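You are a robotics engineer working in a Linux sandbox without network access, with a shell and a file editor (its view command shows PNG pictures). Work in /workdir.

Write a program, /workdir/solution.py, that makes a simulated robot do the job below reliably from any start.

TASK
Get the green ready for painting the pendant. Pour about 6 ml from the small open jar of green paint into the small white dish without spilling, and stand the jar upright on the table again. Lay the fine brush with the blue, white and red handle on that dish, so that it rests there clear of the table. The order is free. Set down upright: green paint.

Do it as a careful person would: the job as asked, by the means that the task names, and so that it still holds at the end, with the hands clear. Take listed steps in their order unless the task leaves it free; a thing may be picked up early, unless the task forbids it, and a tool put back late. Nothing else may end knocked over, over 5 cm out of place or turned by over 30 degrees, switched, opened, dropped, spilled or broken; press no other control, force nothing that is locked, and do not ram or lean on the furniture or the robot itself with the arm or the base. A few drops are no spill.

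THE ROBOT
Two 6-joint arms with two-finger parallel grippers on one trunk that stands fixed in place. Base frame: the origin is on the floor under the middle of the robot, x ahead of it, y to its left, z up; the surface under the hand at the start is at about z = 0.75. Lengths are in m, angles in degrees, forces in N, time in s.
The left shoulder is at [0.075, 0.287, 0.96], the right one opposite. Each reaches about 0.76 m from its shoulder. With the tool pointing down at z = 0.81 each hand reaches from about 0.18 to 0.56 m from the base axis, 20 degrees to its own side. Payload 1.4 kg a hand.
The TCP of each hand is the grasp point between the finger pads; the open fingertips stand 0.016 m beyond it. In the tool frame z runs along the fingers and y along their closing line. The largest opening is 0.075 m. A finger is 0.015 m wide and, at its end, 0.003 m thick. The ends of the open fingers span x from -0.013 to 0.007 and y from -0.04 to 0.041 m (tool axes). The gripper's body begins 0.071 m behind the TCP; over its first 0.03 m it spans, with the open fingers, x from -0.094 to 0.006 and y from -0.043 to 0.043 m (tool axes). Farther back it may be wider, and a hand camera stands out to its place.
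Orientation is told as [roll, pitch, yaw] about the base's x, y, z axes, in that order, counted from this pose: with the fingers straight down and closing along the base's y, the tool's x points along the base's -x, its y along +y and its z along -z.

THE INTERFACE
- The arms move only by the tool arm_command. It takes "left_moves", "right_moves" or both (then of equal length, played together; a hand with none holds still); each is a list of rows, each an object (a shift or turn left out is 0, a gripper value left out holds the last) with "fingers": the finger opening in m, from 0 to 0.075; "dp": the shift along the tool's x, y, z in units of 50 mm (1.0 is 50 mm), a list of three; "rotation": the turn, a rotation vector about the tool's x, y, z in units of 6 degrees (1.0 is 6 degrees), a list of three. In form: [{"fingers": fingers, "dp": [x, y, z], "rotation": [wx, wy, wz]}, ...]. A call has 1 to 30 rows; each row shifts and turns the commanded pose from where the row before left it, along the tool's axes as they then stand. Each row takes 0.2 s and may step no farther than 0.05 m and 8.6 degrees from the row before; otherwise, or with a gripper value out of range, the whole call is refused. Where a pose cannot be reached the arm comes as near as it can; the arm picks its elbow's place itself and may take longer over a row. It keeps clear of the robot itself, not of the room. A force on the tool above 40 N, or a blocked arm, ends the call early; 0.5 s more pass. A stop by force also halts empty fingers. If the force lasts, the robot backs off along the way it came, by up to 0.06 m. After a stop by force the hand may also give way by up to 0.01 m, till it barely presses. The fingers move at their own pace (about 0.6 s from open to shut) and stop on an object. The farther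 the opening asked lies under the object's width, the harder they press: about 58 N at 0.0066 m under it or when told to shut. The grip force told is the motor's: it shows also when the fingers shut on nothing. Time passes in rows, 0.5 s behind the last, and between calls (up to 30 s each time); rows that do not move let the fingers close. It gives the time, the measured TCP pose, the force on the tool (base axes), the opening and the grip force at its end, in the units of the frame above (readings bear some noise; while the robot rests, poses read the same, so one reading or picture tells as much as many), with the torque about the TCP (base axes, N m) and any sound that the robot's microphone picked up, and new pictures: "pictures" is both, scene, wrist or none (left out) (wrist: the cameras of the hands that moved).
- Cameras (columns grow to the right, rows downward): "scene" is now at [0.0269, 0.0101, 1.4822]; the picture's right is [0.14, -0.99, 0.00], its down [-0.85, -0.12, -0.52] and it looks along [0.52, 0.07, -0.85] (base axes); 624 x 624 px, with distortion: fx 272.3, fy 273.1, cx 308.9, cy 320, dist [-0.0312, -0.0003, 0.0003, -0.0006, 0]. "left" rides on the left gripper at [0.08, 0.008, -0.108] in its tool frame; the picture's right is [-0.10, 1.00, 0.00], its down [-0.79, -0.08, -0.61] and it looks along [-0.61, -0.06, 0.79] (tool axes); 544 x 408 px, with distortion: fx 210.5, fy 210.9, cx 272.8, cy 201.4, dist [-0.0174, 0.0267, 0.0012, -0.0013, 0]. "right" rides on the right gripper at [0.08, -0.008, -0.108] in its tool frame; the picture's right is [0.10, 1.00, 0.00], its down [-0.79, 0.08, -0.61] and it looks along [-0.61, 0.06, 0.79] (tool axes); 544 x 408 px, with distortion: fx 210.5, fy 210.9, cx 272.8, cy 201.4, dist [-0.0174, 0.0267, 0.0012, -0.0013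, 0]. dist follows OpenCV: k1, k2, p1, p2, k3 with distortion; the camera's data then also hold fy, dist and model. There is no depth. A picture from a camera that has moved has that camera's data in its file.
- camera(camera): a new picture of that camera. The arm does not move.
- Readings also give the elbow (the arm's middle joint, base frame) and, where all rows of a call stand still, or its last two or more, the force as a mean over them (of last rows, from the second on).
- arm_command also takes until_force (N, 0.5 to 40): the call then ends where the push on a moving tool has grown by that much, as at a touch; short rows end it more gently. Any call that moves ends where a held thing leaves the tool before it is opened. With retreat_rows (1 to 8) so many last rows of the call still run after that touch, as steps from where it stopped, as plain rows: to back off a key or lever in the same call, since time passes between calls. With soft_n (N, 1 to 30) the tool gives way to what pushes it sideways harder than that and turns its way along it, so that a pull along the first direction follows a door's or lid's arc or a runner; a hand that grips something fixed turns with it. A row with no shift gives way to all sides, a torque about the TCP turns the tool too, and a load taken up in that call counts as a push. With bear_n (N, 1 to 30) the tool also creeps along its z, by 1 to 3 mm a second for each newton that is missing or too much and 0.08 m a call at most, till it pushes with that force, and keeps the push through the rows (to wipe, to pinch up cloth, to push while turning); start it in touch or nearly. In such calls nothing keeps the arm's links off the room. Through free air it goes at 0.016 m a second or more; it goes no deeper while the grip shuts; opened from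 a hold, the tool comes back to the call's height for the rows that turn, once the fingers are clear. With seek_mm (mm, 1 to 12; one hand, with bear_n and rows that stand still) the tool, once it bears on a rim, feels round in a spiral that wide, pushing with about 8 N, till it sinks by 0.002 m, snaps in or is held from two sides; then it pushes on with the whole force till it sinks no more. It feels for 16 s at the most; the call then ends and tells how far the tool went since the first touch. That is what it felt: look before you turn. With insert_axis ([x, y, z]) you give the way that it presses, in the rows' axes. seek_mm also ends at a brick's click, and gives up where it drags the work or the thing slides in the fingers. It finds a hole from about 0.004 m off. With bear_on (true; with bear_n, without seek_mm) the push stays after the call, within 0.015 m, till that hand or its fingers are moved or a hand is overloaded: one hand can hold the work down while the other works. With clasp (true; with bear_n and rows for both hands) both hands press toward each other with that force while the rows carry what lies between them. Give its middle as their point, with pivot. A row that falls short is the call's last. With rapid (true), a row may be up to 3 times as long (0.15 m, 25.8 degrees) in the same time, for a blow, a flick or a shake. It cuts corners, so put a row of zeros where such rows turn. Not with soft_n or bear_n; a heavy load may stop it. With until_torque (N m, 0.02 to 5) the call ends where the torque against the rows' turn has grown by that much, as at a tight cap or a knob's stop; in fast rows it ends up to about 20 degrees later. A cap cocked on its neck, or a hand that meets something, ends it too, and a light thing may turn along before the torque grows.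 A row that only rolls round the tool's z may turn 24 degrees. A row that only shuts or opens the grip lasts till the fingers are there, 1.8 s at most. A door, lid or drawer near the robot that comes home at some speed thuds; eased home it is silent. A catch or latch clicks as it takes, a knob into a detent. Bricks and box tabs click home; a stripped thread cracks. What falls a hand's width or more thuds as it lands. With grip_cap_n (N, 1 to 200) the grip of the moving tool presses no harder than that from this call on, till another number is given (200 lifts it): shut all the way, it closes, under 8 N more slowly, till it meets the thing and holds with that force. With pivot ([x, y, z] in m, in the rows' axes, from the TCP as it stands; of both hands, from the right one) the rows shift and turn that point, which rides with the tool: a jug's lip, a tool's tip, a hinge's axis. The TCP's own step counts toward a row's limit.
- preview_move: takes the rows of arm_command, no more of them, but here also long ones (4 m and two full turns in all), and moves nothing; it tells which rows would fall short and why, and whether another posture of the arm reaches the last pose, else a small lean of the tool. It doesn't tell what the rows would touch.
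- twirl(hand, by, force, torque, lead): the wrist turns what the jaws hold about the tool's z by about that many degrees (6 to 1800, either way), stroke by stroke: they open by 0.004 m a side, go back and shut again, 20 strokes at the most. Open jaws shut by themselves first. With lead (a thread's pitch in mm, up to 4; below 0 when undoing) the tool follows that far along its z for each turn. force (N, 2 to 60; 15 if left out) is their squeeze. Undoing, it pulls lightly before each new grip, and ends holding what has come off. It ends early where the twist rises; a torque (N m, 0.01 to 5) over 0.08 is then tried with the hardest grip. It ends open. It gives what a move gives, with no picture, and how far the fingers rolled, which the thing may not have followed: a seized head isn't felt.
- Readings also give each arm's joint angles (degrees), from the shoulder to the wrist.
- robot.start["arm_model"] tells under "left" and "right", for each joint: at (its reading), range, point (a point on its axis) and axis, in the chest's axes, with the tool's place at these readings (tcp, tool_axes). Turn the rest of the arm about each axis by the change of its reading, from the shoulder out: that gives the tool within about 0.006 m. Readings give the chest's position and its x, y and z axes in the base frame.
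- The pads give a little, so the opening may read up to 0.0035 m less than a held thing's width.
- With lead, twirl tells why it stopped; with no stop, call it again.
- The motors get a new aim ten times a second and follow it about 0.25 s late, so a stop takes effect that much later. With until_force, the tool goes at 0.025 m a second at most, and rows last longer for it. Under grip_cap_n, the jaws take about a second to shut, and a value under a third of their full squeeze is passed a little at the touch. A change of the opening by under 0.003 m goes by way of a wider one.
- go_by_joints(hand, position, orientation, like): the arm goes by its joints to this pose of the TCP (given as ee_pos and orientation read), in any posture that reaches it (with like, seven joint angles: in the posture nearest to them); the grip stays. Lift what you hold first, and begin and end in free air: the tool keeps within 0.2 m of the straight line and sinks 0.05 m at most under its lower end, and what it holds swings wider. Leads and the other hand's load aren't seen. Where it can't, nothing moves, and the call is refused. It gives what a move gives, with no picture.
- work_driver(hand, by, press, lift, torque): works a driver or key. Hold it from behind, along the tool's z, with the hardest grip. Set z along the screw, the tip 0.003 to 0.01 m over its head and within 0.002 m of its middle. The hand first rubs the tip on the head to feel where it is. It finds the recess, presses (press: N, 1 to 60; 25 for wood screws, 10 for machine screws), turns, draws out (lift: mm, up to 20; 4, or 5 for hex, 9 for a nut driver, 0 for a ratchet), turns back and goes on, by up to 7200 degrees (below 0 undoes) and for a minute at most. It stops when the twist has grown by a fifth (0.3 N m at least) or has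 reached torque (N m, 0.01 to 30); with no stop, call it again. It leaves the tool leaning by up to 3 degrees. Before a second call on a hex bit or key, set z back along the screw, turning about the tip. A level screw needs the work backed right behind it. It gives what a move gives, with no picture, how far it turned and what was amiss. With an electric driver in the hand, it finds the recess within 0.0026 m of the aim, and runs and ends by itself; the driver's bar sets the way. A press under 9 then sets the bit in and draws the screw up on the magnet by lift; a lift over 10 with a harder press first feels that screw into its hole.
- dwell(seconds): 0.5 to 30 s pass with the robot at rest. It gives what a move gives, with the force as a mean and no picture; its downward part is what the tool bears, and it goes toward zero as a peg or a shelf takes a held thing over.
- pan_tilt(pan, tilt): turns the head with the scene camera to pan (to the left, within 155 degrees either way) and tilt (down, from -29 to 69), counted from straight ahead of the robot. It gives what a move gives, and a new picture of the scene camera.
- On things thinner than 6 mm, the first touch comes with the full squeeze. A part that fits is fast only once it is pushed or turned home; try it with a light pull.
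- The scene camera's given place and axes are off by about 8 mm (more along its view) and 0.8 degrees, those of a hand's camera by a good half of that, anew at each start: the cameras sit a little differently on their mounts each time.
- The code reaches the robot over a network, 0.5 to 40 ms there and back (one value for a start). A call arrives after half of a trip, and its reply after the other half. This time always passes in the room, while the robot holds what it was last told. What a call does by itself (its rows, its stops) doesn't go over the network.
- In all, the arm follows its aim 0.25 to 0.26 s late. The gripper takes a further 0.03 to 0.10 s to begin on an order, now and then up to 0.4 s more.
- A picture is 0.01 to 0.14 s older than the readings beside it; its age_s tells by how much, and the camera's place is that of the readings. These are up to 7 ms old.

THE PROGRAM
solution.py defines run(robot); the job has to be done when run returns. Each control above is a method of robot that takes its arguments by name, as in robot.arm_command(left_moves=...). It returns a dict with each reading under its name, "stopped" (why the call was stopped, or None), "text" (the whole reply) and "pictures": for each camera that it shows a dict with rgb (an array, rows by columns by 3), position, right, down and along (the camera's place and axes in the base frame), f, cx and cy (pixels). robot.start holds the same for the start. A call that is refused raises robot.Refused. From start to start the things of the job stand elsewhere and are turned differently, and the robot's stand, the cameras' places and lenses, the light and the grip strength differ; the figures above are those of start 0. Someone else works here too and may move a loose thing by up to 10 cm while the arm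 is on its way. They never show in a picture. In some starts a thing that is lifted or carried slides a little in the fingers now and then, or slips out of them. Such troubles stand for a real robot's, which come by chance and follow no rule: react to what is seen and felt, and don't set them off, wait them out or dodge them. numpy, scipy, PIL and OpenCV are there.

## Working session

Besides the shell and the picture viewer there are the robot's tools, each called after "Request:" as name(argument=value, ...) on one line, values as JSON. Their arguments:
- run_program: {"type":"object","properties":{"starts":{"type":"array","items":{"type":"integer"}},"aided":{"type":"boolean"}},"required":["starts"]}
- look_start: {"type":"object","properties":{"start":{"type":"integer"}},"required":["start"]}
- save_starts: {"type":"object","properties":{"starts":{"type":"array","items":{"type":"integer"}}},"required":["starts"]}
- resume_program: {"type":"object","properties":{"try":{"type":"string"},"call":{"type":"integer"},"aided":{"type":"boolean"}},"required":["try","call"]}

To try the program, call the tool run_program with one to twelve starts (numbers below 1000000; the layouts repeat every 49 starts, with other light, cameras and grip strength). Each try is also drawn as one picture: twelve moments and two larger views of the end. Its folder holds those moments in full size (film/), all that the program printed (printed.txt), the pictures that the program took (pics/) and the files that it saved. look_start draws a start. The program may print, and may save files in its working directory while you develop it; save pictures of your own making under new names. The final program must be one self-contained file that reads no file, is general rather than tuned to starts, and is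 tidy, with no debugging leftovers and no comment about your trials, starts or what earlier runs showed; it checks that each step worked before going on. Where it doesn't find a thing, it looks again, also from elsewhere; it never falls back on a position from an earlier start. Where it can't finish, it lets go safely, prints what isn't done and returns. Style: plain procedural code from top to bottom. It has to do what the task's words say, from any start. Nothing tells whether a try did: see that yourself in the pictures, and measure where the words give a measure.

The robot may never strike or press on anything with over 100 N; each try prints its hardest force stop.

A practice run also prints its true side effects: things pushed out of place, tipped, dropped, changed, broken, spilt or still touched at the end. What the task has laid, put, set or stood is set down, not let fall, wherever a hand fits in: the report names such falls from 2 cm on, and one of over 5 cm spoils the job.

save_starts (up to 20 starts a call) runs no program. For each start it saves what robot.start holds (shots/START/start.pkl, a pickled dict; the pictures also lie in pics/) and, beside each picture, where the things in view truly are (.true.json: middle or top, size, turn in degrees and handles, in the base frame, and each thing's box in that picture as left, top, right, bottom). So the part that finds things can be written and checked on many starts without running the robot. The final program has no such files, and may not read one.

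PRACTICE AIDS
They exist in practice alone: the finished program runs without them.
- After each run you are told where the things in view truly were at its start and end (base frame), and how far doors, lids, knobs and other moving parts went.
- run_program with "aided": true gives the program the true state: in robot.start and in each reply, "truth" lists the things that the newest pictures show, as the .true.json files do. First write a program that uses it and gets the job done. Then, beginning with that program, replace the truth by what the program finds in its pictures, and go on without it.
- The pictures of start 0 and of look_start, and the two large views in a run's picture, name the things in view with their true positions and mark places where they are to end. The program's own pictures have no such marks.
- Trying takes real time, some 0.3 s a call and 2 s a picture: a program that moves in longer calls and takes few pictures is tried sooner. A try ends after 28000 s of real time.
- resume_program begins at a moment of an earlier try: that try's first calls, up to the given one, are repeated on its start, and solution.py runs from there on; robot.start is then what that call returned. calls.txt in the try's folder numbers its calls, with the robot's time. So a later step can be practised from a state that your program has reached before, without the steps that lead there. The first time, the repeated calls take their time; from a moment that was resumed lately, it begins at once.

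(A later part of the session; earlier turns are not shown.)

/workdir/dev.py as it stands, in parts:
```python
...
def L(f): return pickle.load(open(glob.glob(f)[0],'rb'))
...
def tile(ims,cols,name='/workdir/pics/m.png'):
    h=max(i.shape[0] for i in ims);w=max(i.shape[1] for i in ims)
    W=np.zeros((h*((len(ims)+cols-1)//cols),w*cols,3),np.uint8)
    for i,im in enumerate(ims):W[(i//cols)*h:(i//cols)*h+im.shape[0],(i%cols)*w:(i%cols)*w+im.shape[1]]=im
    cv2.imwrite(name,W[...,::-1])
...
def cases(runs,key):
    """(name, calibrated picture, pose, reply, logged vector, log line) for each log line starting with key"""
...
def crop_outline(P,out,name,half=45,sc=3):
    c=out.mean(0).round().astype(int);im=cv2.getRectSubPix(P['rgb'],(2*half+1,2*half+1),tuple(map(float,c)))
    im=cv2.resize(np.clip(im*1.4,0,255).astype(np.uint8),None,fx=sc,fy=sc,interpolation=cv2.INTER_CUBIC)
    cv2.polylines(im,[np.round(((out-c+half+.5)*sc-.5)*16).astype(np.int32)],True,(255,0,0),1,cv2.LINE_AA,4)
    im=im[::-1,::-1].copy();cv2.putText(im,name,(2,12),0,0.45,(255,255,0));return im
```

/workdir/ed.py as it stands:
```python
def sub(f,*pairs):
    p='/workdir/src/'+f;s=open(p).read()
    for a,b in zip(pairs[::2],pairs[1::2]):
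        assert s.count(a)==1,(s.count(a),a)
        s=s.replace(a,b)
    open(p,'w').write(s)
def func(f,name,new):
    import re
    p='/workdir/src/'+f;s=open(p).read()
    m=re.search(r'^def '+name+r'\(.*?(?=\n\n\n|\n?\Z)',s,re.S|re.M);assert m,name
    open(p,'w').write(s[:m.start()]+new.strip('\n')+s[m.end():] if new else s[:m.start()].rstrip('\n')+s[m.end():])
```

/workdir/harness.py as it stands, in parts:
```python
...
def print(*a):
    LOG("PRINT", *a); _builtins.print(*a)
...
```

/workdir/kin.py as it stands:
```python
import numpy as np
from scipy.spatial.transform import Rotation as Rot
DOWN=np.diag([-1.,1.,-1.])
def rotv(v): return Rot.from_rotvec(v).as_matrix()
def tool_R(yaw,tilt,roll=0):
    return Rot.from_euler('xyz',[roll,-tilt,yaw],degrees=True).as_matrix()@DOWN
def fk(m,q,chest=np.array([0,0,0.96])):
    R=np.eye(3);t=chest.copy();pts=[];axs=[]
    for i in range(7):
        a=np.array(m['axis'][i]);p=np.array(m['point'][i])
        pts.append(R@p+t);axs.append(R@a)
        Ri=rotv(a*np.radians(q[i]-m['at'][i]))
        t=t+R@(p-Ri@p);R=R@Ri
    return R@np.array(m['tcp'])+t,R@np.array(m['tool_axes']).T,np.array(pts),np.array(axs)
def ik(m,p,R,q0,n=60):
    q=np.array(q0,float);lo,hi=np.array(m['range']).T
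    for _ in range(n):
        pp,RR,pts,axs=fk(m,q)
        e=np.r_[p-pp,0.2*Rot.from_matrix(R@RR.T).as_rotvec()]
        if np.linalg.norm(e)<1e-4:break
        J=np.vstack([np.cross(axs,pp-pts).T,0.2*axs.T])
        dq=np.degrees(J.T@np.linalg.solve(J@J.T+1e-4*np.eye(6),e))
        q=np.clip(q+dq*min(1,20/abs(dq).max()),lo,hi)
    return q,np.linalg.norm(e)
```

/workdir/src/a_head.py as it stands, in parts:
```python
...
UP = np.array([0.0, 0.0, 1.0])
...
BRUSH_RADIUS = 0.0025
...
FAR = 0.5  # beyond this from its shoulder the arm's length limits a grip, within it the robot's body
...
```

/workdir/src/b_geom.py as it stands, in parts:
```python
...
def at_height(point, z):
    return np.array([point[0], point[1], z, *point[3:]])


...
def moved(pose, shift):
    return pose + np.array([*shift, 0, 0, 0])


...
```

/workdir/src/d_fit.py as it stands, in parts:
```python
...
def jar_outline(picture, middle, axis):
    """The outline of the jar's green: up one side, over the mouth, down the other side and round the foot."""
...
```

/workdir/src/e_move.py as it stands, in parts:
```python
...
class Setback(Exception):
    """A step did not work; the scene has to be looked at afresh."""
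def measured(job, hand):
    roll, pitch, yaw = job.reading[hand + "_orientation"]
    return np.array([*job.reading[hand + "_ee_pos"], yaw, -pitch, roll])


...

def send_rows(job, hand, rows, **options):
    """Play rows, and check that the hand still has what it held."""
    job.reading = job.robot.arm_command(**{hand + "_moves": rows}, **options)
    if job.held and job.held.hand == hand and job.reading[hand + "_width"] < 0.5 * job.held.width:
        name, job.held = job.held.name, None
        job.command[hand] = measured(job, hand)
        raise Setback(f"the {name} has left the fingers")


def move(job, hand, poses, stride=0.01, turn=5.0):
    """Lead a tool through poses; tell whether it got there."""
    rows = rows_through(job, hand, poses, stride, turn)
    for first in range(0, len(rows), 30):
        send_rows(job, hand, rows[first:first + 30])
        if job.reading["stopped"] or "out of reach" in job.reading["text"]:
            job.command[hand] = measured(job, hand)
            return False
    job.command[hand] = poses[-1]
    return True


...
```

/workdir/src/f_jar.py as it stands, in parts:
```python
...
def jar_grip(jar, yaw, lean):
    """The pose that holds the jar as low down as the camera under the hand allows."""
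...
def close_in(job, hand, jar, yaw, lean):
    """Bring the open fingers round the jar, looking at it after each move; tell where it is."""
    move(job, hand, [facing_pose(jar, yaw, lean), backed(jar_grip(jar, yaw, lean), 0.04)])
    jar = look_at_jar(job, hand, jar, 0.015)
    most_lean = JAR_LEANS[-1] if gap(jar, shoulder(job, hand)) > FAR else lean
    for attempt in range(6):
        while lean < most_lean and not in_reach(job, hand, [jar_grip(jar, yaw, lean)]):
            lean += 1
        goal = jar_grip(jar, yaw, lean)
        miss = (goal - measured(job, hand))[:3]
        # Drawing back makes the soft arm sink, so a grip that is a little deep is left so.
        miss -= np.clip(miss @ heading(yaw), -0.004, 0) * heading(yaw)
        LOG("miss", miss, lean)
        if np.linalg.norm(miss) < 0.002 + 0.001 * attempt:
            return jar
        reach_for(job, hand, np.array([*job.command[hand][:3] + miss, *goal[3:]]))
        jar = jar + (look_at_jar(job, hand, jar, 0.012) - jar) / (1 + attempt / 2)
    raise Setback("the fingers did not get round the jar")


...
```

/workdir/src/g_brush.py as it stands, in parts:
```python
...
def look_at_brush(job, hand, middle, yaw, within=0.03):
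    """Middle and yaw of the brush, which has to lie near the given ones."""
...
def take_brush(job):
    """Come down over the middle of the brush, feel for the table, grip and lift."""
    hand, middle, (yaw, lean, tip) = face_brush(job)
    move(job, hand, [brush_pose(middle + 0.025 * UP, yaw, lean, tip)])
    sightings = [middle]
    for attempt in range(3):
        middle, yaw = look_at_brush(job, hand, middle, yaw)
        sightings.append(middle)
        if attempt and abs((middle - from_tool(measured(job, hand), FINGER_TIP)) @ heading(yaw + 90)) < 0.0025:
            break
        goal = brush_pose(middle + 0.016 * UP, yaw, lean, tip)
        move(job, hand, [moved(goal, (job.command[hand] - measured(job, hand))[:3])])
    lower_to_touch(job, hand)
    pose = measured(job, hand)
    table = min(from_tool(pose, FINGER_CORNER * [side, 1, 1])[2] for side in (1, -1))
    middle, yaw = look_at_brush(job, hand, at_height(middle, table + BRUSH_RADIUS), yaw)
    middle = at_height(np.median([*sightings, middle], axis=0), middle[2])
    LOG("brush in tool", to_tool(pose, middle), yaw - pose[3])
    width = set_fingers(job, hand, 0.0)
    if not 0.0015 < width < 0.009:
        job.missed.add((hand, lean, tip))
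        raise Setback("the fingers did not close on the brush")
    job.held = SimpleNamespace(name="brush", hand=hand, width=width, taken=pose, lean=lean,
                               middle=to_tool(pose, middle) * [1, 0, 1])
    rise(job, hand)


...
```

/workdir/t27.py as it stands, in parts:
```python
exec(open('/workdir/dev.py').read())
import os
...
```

Request:
run_program(starts=[238], aided=true)

```text
start 238: the program ran to its end; ended at 547 s after 431 calls; force stops 2, the hardest at 40 N; side effects: none; picture: runs/048_start238/film.png
truly, at the start (base frame, m): green paint jar middle [0.313, -0.371, 0.768], turned 81.0 degrees; mixing dish middle [0.225, -0.134, 0.763], turned -159.0 degrees; work table top [0.541, -0.47, 0.75], turned -135.0 degrees; fine paint brush middle [0.204, -0.344, 0.753], turned 46.0 degrees; green paint jar lid middle [0.357, -0.424, 0.755], turned -135.0 degrees; half-painted pendant middle [0.388, -0.319, 0.751], turned -135.0 degrees; blue paint jar lid middle [0.247, -0.566, 0.785], turned -125.0 degrees; red and white earring middle [0.37, -0.545, 0.751], turned 77.0 degrees; blue paint jar middle [0.247, -0.566, 0.768], turned -125.0 degrees; red and green earring middle [0.362, -0.611, 0.751], turned -115.0 degrees; daisy pendant middle [0.481, -0.559, 0.751], turned -160.0 degrees; white paint jar lid middle [0.585, -0.436, 0.785], turned -143.0 degrees; white paint jar middle [0.585, -0.436, 0.768], turned -143.0 degrees; wooden liner brush middle [0.12, -0.537, 0.753], turned 58.0 degrees; wooden bangle middle [0.397, -0.663, 0.758], turned -135.0 degrees; yellow paint jar lid middle [0.624, -0.373, 0.785], turned -113.0 degrees
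truly, at the end (base frame, m): green paint jar middle [0.319, -0.375, 0.768], turned 82.0 degrees; mixing dish middle [0.225, -0.134, 0.763], turned -159.0 degrees; work table top [0.541, -0.47, 0.75], turned -135.0 degrees; green paint jar lid middle [0.357, -0.424, 0.755], turned -135.0 degrees; blue paint jar lid middle [0.247, -0.566, 0.785], turned -125.0 degrees; half-painted pendant middle [0.388, -0.319, 0.751], turned -135.0 degrees; red and white earring middle [0.37, -0.545, 0.751], turned 77.0 degrees; blue paint jar middle [0.247, -0.566, 0.768], turned -125.0 degrees; red and green earring middle [0.362, -0.611, 0.751], turned -115.0 degrees; daisy pendant middle [0.481, -0.559, 0.751], turned -160.0 degrees; white paint jar lid middle [0.585, -0.436, 0.785], turned -143.0 degrees; white paint jar middle [0.585, -0.436, 0.768], turned -143.0 degrees; wooden bangle middle [0.397, -0.663, 0.758], turned -135.0 degrees; cotton bud middle [0.159, -0.598, 0.752], turned 25.0 degrees; water glass middle [0.237, -0.682, 0.787], turned -135.0 degrees; yellow paint jar lid middle [0.624, -0.373, 0.785], turned -113.0 degrees
Setback: the fingers did not close on the jar
Setback: the fingers did not close on the jar
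Setback: the brush is not where it was expected
Setback: cannot find the brush
Setback: cannot find the brush
Setback: cannot find the brush
Setback: cannot find the brush
Setback: cannot find the brush
Setback: cannot find the brush
Not done: laying the brush on the dish
Traceback (most recent call last):
  File "solution.py", line 1241, in run
    try: _run(w)
         ~~~~^^^
  File "solution.py", line 1201, in run
    LOG("FINAL", survey(job, "jar"), survey(job, "brush"))
                                     ~~~~~~^^^^^^^^^^^^^^
  File "solution.py", line 622, in survey
    raise Setback("cannot find the " + ("dish" if seen["dish"] is None else needed))
<run_path>.Setback: cannot find the brush
```

```bash
cd /workdir && grep -v "^      pv\|rP 1" runs/048_start238/log.txt | cut -c1-200 | sed -n 3,36p; echo ...; grep "^grip\|^GRIP\|^truth\|^search_brush\|^brush grip" runs/048_start238/log.txt | head -16; cat mont.py | head -20; python - <<'E'
exec(open('/workdir/dev.py').read())
ims=[]
for n in (55,62,65,298,305,318):
    im=cv2.imread(f'runs/047_start238/pics/{n:03d}_right.png')[::-1,::-1,::-1].copy();cv2.putText(im,str(n),(2,12),0,0.45,(255,255,0));ims.append(im)
tile(ims,3)
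E
```

```text
camera left [0.0083 -0 -0.0043] 0.6598
   #3 t=6.8 r 8 [0.34 -0.4391 1.02] [0.1 -49.4 0.3] F [3.4 -2.3 2.6] w 0.0754 0.1
camera right [-0.0006 0.0055 0.0037] 0.6483
   #5 picture scene
search_dish 0.7985 [0.226 -0.138 0.776]
search_jar 1.002 [0.313 -0.372 0.7685]
way right [70 35 0] [0.01 -0.015]
grip right -45 43 0.45
   #40 t=11.0 r 3 [0.3399 -0.439 1.019] [0.3 -49.3 0] F [2.1 -0.8 1.8] w 0.065 0.1
   #41 t=13.3 r 9 [0.2806 -0.3129 0.848] [1.1 -42.7 -62.1] F [-1.2 -3.2 -0.1] w 0.065 0.1
fit_jar [0.3151 -0.3543 0.7801] 0.7894 truth [[0.313 -0.371 0.768] 81 0]
grip right -75 43 0.3
   #46 t=17.9 r 12 [0.3196 -0.3261 0.8157] [1.5 -42.6 -88.3] F [0.5 2 1.7] w 0.065 0.1
fit_jar [0.3168 -0.3608 0.7686] 0.7067 truth [[0.313 -0.371 0.768] 81 0]
miss [-0.0027 -0.0346 -0.0444] 43
   #49 t=22.6 r 15 [0.3168 -0.3599 0.7714] [1.6 -42.5 -88.4] F [-0.6 1.4 3.3] w 0.065 0.1
fit_jar [0.3143 -0.3695 0.7686] 0.554 truth [[0.313 -0.371 0.768] 81 0]
miss [-0.0025 -0.0095 -0.0003] 43
   #52 t=24.8 r 3 [0.3175 -0.3632 0.772] [1.3 -42 -86.7] F [0.3 7.1 5.8] w 0.0648 0.1
fit_jar [0.3147 -0.3696 0.7692] 0.5832 truth [[0.313 -0.371 0.768] 81 0]
miss [-0.0029 -0.0062 -0.0004] 43
   #55 t=26.8 r 2 [0.3173 -0.3644 0.7719] [2 -40.9 -86.7] F [0.4 9.1 9.2] w 0.0648 0.1
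fit_jar [0.3145 -0.3708 0.7694] 0.5684 truth [[0.313 -0.371 0.768] 81 0]
miss [-0.0028 -0.0056 -0.0001] 43
   #58 t=28.8 r 2 [0.3173 -0.3666 0.7724] [2.5 -39.8 -86.6] F [0.6 11.3 8.2] w 0.065 0
fit_jar [0.3146 -0.3717 0.7702] 0.5496 truth [[0.313 -0.371 0.768] 81 0]
miss [-0.0027 -0.0041 -0.0001] 43
   #60 t=30.8 r 3 [0.3109 -0.3732 0.7727] [0.7 -41.6 -86] F [0.5 0.2 1.3] w 0.0517 0 !! stopped in row 1 (right hand): the force on the tool passed its limit at 40 N (the readings are from after the s
PRINT Setback: the fingers did not close on the jar
   #61 t=32.1 l 3 [0.342 0.4414 1.017] [-0.4 -49.3 0.8] F [-0.1 -0.3 -0.2] w 0.0697 0
   #62 t=33.4 r 3 [0.3029 -0.3743 0.7736] [-1.9 -41.9 -84.2] F [-1.9 0.6 4.8] w 0.0692 0.1
   #63 t=35.5 r 8 [0.3222 -0.3763 0.8422] [2.6 -41.2 -87.3] F [-0.5 0.5 -2.9] w 0.0698 0
   #64 t=39.2 r 16 [0.3471 -0.4362 1.022] [3.9 -52.4 -1.5] F [-1.5 3.2 -3.2] w 0.0698 0
   #65 picture scene
...
grip right -45 43 0.45
grip right -75 43 0.3
grip right -45 43 0.6
grip right -75 43 0.3
grip right -45 43 0.3
grip right -60 43 0.1974
GRIP 0.0289 52.4 [0.0019 -0 0.0018] 43.2
search_brush 0.1668 [0.2118 -0.3421 0.75] 48
brush grip 0.025 [0.2209 right [48 -12 0]]
search_brush 0.5225 [0.2088 -0.3469 0.75] 43
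truth [[0.204 -0.344 0.753] 46 0]
search_brush 0.09129 [0.0796 -0.4771 0.75] 35
truth [[0.151 -0.329 0.753] 54 0]
search_brush 0.02823 [0.2081 -0.5771 0.75] 9
search_brush 0.01765 [0.0696 0.5187 0.75] 126
search_brush 0.03507 [0.2045 -0.5815 0.75] 15
import sys,glob
from PIL import Image,ImageDraw
# usage: mont.py cols scale crop(x0,y0,x1,y1|-) files
cols=int(sys.argv[1]);sc=float(sys.argv[2]);crop=sys.argv[3];fs=sys.argv[4:]
ims=[]
for f in fs:
    im=Image.open(f).convert('RGB')
    if crop!='-': im=im.crop(tuple(map(int,crop.split(','))))
    if 'left' in f or 'right' in f: im=im.rotate(180)
    im=im.resize((int(im.width*sc),int(im.height*sc)),Image.BICUBIC)
    ImageDraw.Draw(im).text((2,2),f[-28:],fill=(255,255,0));ims.append(im)
w=max(i.width for i in ims);h=max(i.height for i in ims)
W=Image.new('RGB',(w*cols,h*((len(ims)+cols-1)//cols)))
for i,im in enumerate(ims):W.paste(im,((i%cols)*w,(i//cols)*h))
W.save('/workdir/pics/m.png')
```

View /workdir/pics/m.png

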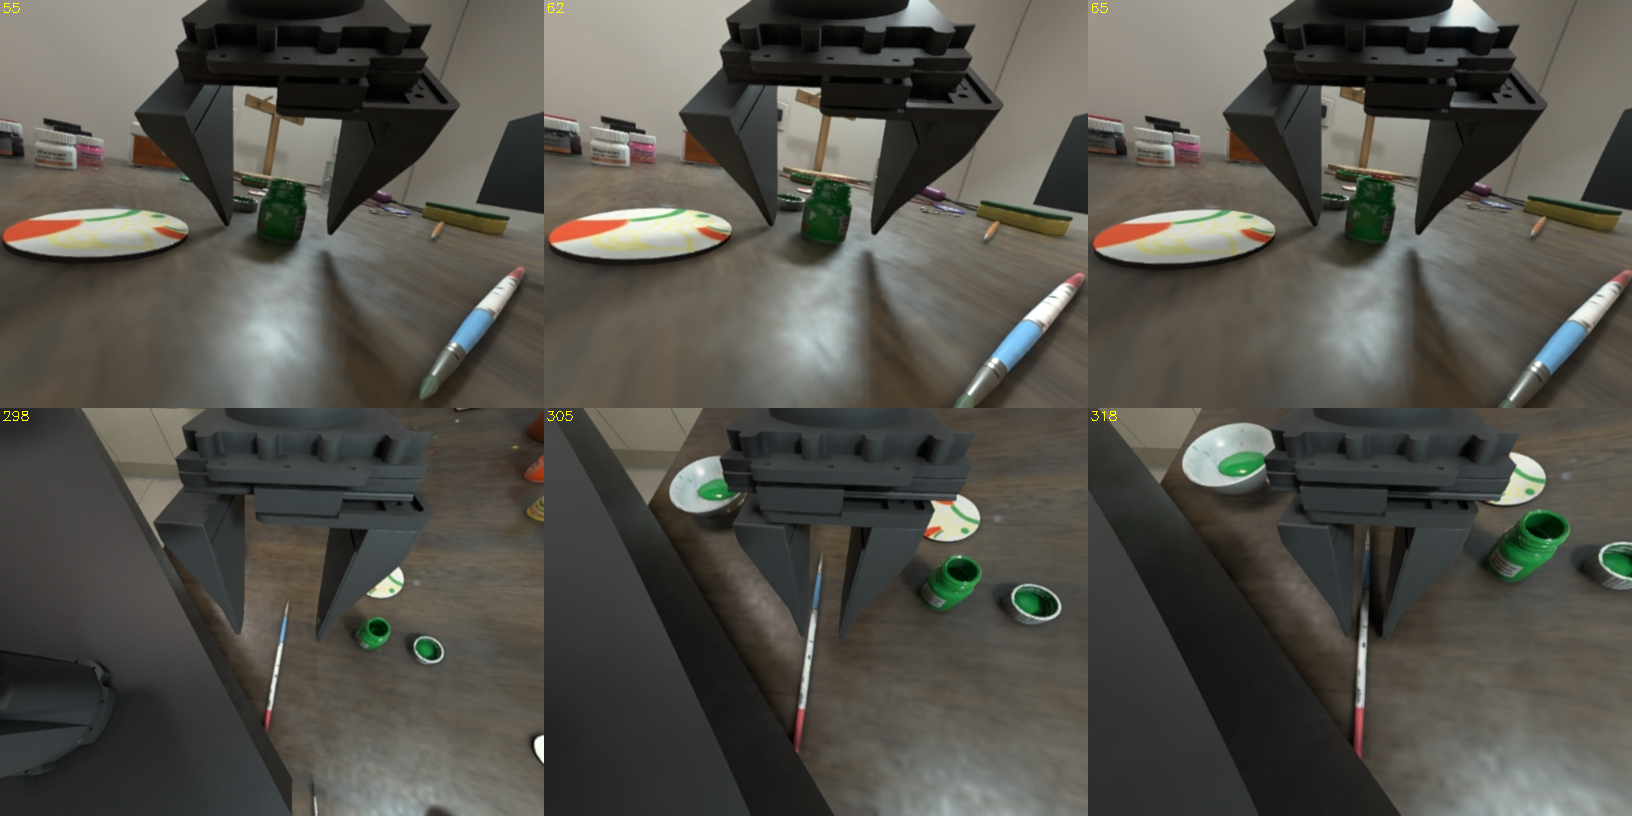

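```bash
cd /workdir && python - <<'E'
exec(open('/workdir/dev.py').read())
S=L('shots/42/start.pkl');m=S['arm_model']['right'];print(m['range'])
import kin
for d,ns in (('048_start238',(47,50,53,56,59)),):
  for n in ns:
    r=L(f'runs/{d}/c{n:03d}_*');q=r['right_joint angles'];p,R,pts,ax=kin.fk(m,q);print(n,q,r['right_ft_force'],r['right_ft_torque'],np.round(pts[4:]*1000).tolist())
import collections
print('wrist joints in other runs at jar grips')
Q=[]
for f in glob.glob('runs/0[34]*/c*_[lr]*.pkl'):
    r=pickle.load(open(f,'rb'));h=list(r['pictures'])[0];Q.append((r[h+'_joint angles'],f[5:],r[h+'_ft_force']))
for j in (3,4,5,6):
    s=sorted(Q,key=lambda e:e[0][j]);print(j,s[0],s[-1])
for e in sorted(Q,key=lambda e:-abs(e[0][5]-90))[:24:2]: print(e)
E
grep "!!" runs/048_start238/log.txt | cut -c90-500
```

```text
[[-148.0, 173.0], [-88.0, 118.0], [0.0, 0.0], [2.0, 175.0], [-88.0, 88.0], [2.0, 178.0], [-118.0, 118.0]]
47 [12.0, 14.4, 0.0, 133.1, 39.9, 132.1, 102.6] [-0.6, 1.1, 1.3] [0.07, 0.03, -0.04] [[322.0, -244.0, 1041.0], [351.0, -238.0, 963.0], [314.0, -270.0, 942.0]]
50 [4.6, 20.3, 0.0, 139.8, 20.5, 132.5, 92.5] [-1.9, 0.9, 3.3] [0.08, 0.02, 0.05] [[311.0, -280.0, 998.0], [349.0, -277.0, 923.0], [311.0, -304.0, 898.0]]
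53 [3.5, 19.4, 0.0, 140.6, 18.4, 131.9, 89.2] [0.5, 7.6, 5.7] [-0.02, -0.1, 0.17] [[307.0, -285.0, 999.0], [349.0, -282.0, 926.0], [312.0, -308.0, 899.0]]
56 [2.4, 18.5, 0.0, 141.7, 16.5, 130.8, 87.2] [0.7, 8.1, 8.1] [-0.01, -0.11, 0.29] [[303.0, -290.0, 1000.0], [347.0, -288.0, 929.0], [310.0, -313.0, 900.0]]
59 [1.3, 17.5, 0.0, 142.6, 14.8, 129.6, 85.1] [0.7, 10.1, 9.7] [0.03, -0.11, 0.26] [[299.0, -295.0, 1002.0], [345.0, -294.0, 932.0], [309.0, -317.0, 901.0]]
wrist joints in other runs at jar grips
3 ([24.0, 82.8, 0.0, 28.6, 24.2, 90.0, 0.0], '037_start52/c071_right.pkl', [5.1, 3.7, -0.4]) ([11.1, -25.5, 0.0, 162.8, 12.5, 122.5, 43.5], '041_start42/c513_right.pkl', [-0.8, 1.5, 0.9])
4 ([43.5, 13.4, 0.0, 149.4, -34.5, 89.2, -0.6], '044_start125/c077_left.pkl', [2.8, -1.8, -0.8]) ([24.6, 28.3, 0.0, 79.6, 85.1, 84.4, 23.6], '044_start42/c188_left.pkl', [-3.6, 2.7, -0.9])
5 ([21.7, 44.8, 0.0, 121.6, 6.5, 9.1, 96.4], '035_start71/c066_left.pkl', [-1.3, -0.4, 1.1]) ([61.3, 47.4, 0.0, 117.2, 3.7, 172.5, -101.2], '035_start60/c061_left.pkl', [0.1, -0.6, 1.2])
6 ([57.7, 65.8, 0.0, 69.3, 21.5, 155.1, -114.4], '046_start78/c074_right.pkl', [-0.3, -1.0, 1.9]) ([-22.4, -1.4, 0.0, 137.3, 48.3, 101.0, 113.0], '046_start140/c166_right.pkl', [1.2, -0.1, 1.3])
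([61.3, 47.4, 0.0, 117.2, 3.7, 172.5, -101.2], '035_start60/c061_left.pkl', [0.1, -0.6, 1.2])
([21.7, 44.8, 0.0, 121.6, 6.5, 9.1, 96.4], '035_start71/c066_left.pkl', [-1.3, -0.4, 1.1])
([4.2, 34.2, 0.0, 153.0, -14.6, 15.7, 97.0], '036_start86/c160_left.pkl', [-0.2, -0.9, 2.5])
([50.8, 43.7, 0.0, 119.8, 5.2, 161.9, -101.3], '032_start15/c063_left.pkl', [0.3, -0.1, 2.0])
([7.3, 28.5, 0.0, 158.8, -17.4, 22.8, 99.6], '044_start91/c094_right.pkl', [0.3, -0.4, 1.4])
([66.2, 49.9, 0.0, 101.5, 18.2, 156.6, -100.7], '044_start97/c073_left.pkl', [0.1, 0.5, 1.6])
([7.5, 30.8, 0.0, 155.2, -14.3, 23.5, 99.2], '038_start76/c191_left.pkl', [-0.8, -0.7, 1.4])
([53.0, 34.7, 0.0, 138.9, -3.8, 156.4, -100.9], '039_start104/c075_left.pkl', [-0.2, -0.4, 1.1])
([37.6, 51.9, 0.0, 98.3, 19.9, 156.4, -100.0], '036_start50/c175_left.pkl', [0.1, 0.4, 2.2])
([41.9, 54.3, 0.0, 91.0, 24.7, 156.4, -99.9], '036_start53/c078_left.pkl', [-0.8, 1.3, 1.2])
([37.0, 36.9, 0.0, 136.2, -2.9, 156.3, -100.3], '037_start70/c167_left.pkl', [-0.5, 0.9, 1.3])
([3.3, 28.1, 0.0, 160.7, -19.5, 23.8, 101.7], '037_start76/c230_left.pkl', [0.2, -0.8, 1.9])
topped in row 1 (right hand): the force on the tool passed its limit at 40 N (the readings are from after the stop); the commanded pose is now the measured one
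stopped in row 1 (right hand): the force on the tool passed its limit at 40 N (the readings are from after the stop); the commanded pose is now the measured one
```

```bash
cd /workdir && python - <<'E'
exec(open('/workdir/dev.py').read())
R=[]
for f in sorted(glob.glob('runs/0[34]*/log.txt')):
    last=None;k=0
    for l in open(f):
        m=re.search(r'#(\d+) .*F \[(.*?)\]',l)
        if m: last=np.array(m[2].split(),float);n=m[1]
        if l.startswith('grip'):k=0
        if l.startswith('miss'):
            k+=1
            if k>1:R.append((last[2],f[5:-8],n,k,last,l.strip()))
R.sort(key=lambda e:-e[0]);print(len(R),np.percentile([r[0] for r in R],[5,50,75,90,95]))
for r in R[:30]:print(*r[1:])
ims=[]
for n,P,pose,r,v,l in list(cases('048_start238','fit_jar'))[:4]+list(cases('046_start140','fit_jar'))[:4]:
    ims.append(crop_outline(P,jar_outline(P,v,UP),n+' %.4f'%v[2],60,3))
tile(ims,4)
E
```

```text
196 [0.4 1.5 2.  2.5 4.9]
048_start238 120 5 [ 0.1  9.2 10.7] miss [-0.0024 -0.0037 -0.0006] 43
048_start238 59 5 [ 0.7 10.1  9.7] miss [-0.0027 -0.0041 -0.0001] 43
048_start238 56 4 [0.7 8.1 8.1] miss [-0.0028 -0.0056 -0.0001] 43
048_start238 117 4 [0.5 9.2 7.7] miss [-0.0024 -0.0053 -0.0008] 43
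048_start238 178 4 [-0.4  5.2  6.3] miss [-0.001 -0.0035 0.0002] 43
044_start42 53 3 [-1.3  3.5  5.8] miss [-0.0015 -0.002 -0.001] 43
048_start238 53 3 [0.5 7.6 5.7] miss [-0.0029 -0.0062 -0.0004] 43
036_start52 79 3 [-15.8  -7.3   5.3] miss [0.0027 0.0017 0.0021] 47
048_start238 114 3 [0.7 6.2 5.2] miss [-0.0021 -0.0062 -0.0009] 43
046_start140 45 3 [0.3 3.9 4.9] miss [-0.0018 -0.003 0.0005] 43
048_start238 111 2 [-0.1  1.6  4.9] miss [-0.002 -0.0074 -0.0003] 43
044_start91 58 4 [1.6 6.4 4.4] miss [-0.0033 -0.0035 0.0008] 43
048_start238 175 3 [-0.2  3.9  4.3] miss [-0.001 -0.0043 -0.0002] 43
044_start91 55 3 [1.6 5.3 3.3] miss [-0.0034 -0.0049 0.0005] 43
048_start238 50 2 [-1.9  0.9  3.3] miss [-0.0025 -0.0095 -0.0003] 43
034_start36 36 2 [-7.2  3.   3. ] miss [0.0025 0.0032 -0.0021] 48
046_start174 152 3 [-5.2  3.7  2.9] miss [0.0004 0.0004 0] 43
037_start52 78 3 [-13.4  -6.5   2.7] miss [0.0015 -0.0003 -0.0051] 47
036_start52 72 2 [-0.4 -0.6  2.6] miss [0.0005 -0.0011 -0.0149] 47
046_start49 42 3 [-5.3  5.8  2.6] miss [-0.0001 -0.0001 0.0004] 48
048_start238 172 2 [1.  1.2 2.5] miss [-0.0045 -0.0054 -0.0023] 43
035_start64 34 2 [-5.3  1.4  2.4] miss [0.0019 -0.0007 -0.002] 35
036_start53 56 3 [-5.2  3.6  2.4] miss [0.0007 -0.0018 0.0008] 43
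039_start129 48 2 [-4.3 -0.6  2.4] miss [0.0022 0.0018 -0.0008] 43
041_start48 43 2 [-4.9  1.1  2.4] miss [0.0016 -0.0006 -0.0015] 43
034_start33 40 3 [-4.9  2.9  2.3] miss [-0.0002 -0.0004 0.0007] 43
036_start86 139 3 [-2.   2.2  2.3] miss [-0.0009 -0.0011 -0.0005] 35
039_start106 51 2 [-9.4  4.2  2.3] miss [0.0003 -0.0044 -0.0033] 61
030_start24 53 2 [-3.2  3.4  2.2] miss [0.003 0.0018 -0.0015] 43
034_start35 36 2 [-5.1  5.9  2.2] miss [-0.001 -0.0001 -0.0038] 43
```

View /workdir/pics/m.png

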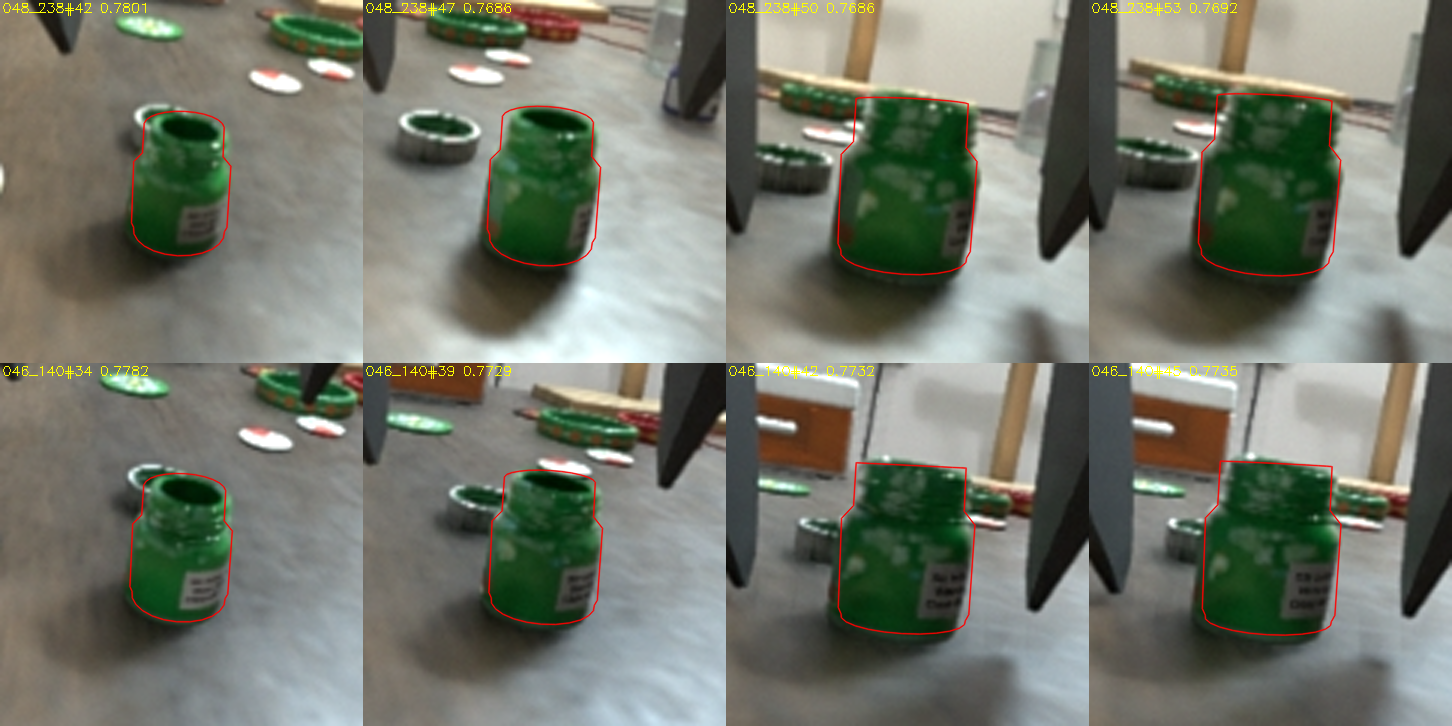

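```bash
cd /workdir && cat > e1.py <<'E'
from ed import *
func('e_move.py','send_rows','''
def send_rows(job, hand, rows, **options):
    """Play rows, check that the hand still has what it held, and tell whether they ran to their end."""
    job.reading = job.robot.arm_command(**{hand + "_moves": rows}, **options)
    lost = job.held and job.held.hand == hand and job.reading[hand + "_width"] < 0.5 * job.held.width
    cut_short = job.reading["stopped"] or "out of reach" in job.reading["text"]
    if lost or cut_short:
        job.command[hand] = measured(job, hand)
    if lost:
        name, job.held = job.held.name, None
        raise Setback(f"the {name} has left the fingers")
    return not cut_short
''')
sub('e_move.py','''        send_rows(job, hand, rows[first:first + 30])
        if job.reading["stopped"] or "out of reach" in job.reading["text"]:
            job.command[hand] = measured(job, hand)
            return False
''','''        if not send_rows(job, hand, rows[first:first + 30]):
            return False
''')
sub('f_jar.py','''> FAR else lean
    for attempt in range(6):''','''> FAR else lean
    lift = 0.0
    for attempt in range(6):''',
'''        goal = jar_grip(jar, yaw, lean)
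''','''        if attempt and job.reading[hand + "_ft_force"][2] > 3:  # a fingertip drags on the table
            lift = min(lift + 0.004, 0.007)
        goal = moved(jar_grip(jar, yaw, lean), lift * UP)
''')
sub('g_brush.py','''    middle, yaw = look_at_brush(job, hand, at_height(middle, table + BRUSH_RADIUS), yaw)
    middle = at_height(np.median([*sightings, middle], axis=0), middle[2])
''','''    middle = at_height(np.median(sightings, axis=0), table + BRUSH_RADIUS)
''')
E
python e1.py; python - <<'E'
import glob,re,numpy as np
R=[]
for f in sorted(glob.glob('/workdir/runs/0[34]*/log.txt')):
    ls=open(f).read().split('\n')
    for i,l in enumerate(ls):
        m=re.match(r'search_brush (\S+) \[(.*)\] (\S+)',l)
        if m and ls[i+1].startswith('truth [['):
            p=np.array(m[2].split(),float);t=np.array(re.search(r'\[\[(.*?)\]',ls[i+1])[1].split(),float)
            k=re.search(r'#(\d+) .*?\[(.*?)\].* w (\S+)',ls[i-1]);z=float(k[2].split()[2])
            kind='laid' if float(k[3])>0.06 else 'far' if float(k[3])>0.04 else 'last' if ls[i+2].startswith('brush in') else 'close'
            if np.linalg.norm((p-t)[:2])<0.04:R.append((kind,float(m[1]),f[14:-8].replace('start','')+'#'+k[1]))
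for kind in ('far','close','last','laid'):
    s=sorted(r[1:] for r in R if r[0]==kind);print(kind,len(s),s[:7])
E
```

```text
far 99 [(0.5225, '048_238#275'), (0.5396, '044_91#165'), (0.5657, '036_70#242'), (0.6045, '037_70#235'), (0.613, '036_70#337'), (0.6189, '046_140#140'), (0.635, '039_119#245')]
close 175 [(0.1078, '033_26#125'), (0.4023, '044_155#206'), (0.4045, '035_60#166'), (0.4382, '035_71#113'), (0.4467, '046_105#294'), (0.4478, '032_18#158'), (0.4496, '032_14#131')]
last 72 [(0.2172, '041_42#712'), (0.311, '035_60#175'), (0.3855, '046_168#370'), (0.3971, '036_70#259'), (0.4322, '036_70#354'), (0.4344, '037_70#254'), (0.4506, '039_119#317')]
laid 67 [(0.4186, '032_18#239'), (0.4592, '044_91#246'), (0.6255, '036_52#317'), (0.6277, '032_20#175'), (0.6602, '036_76#585'), (0.6684, '035_71#230'), (0.6708, '036_53#197')]
```

```bash
cd /workdir; ls; cat build.py; wc -l src/*
```

```text
build.py
dev.py
e1.py
ed.py
exp
harness.py
kin.py
lib0.py
mont.py
old
pics
runs
shots
show.py
solution.py
src
start0
summ.sh
t1.py
t10.py
t11.py
t12.py
t13.py
t14.py
t15.py
t16.py
t17.py
t18.py
t19.py
t2.py
t20.py
t21.py
t22.py
t23.py
t24.py
t25.py
t26.py
t27.py
t3.py
t4.py
t5.py
t6.py
t7.py
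t8.py
t9.py
tab.py
"""build.py [dev|final] [extra.py]: concatenates src/ into solution.py"""
import sys,glob,re
s=''.join(open(f).read() for f in sorted(glob.glob('/workdir/src/[a-y]_*.py')))
if sys.argv[1]=='dev':
    for f in sys.argv[2:]: s+='\n'+open(f).read()
    s+=open('/workdir/harness.py').read()
else:
    s=''.join(l for l in s.splitlines(True) if not re.match(r'\s*(LOG\(|DEBUG\[)',l))
    assert 'LOG' not in s and 'DEBUG' not in s and 'TRUTH' not in s
compile(s,'solution.py','exec')
open('/workdir/solution.py','w').write(s);print(len(s.splitlines()),'lines')
   72 src/a_head.py
   99 src/b_geom.py
  106 src/c_scene.py
  128 src/d_fit.py
  223 src/e_move.py
  383 src/f_jar.py
  149 src/g_brush.py
   45 src/h_run.py
 1205 total
```

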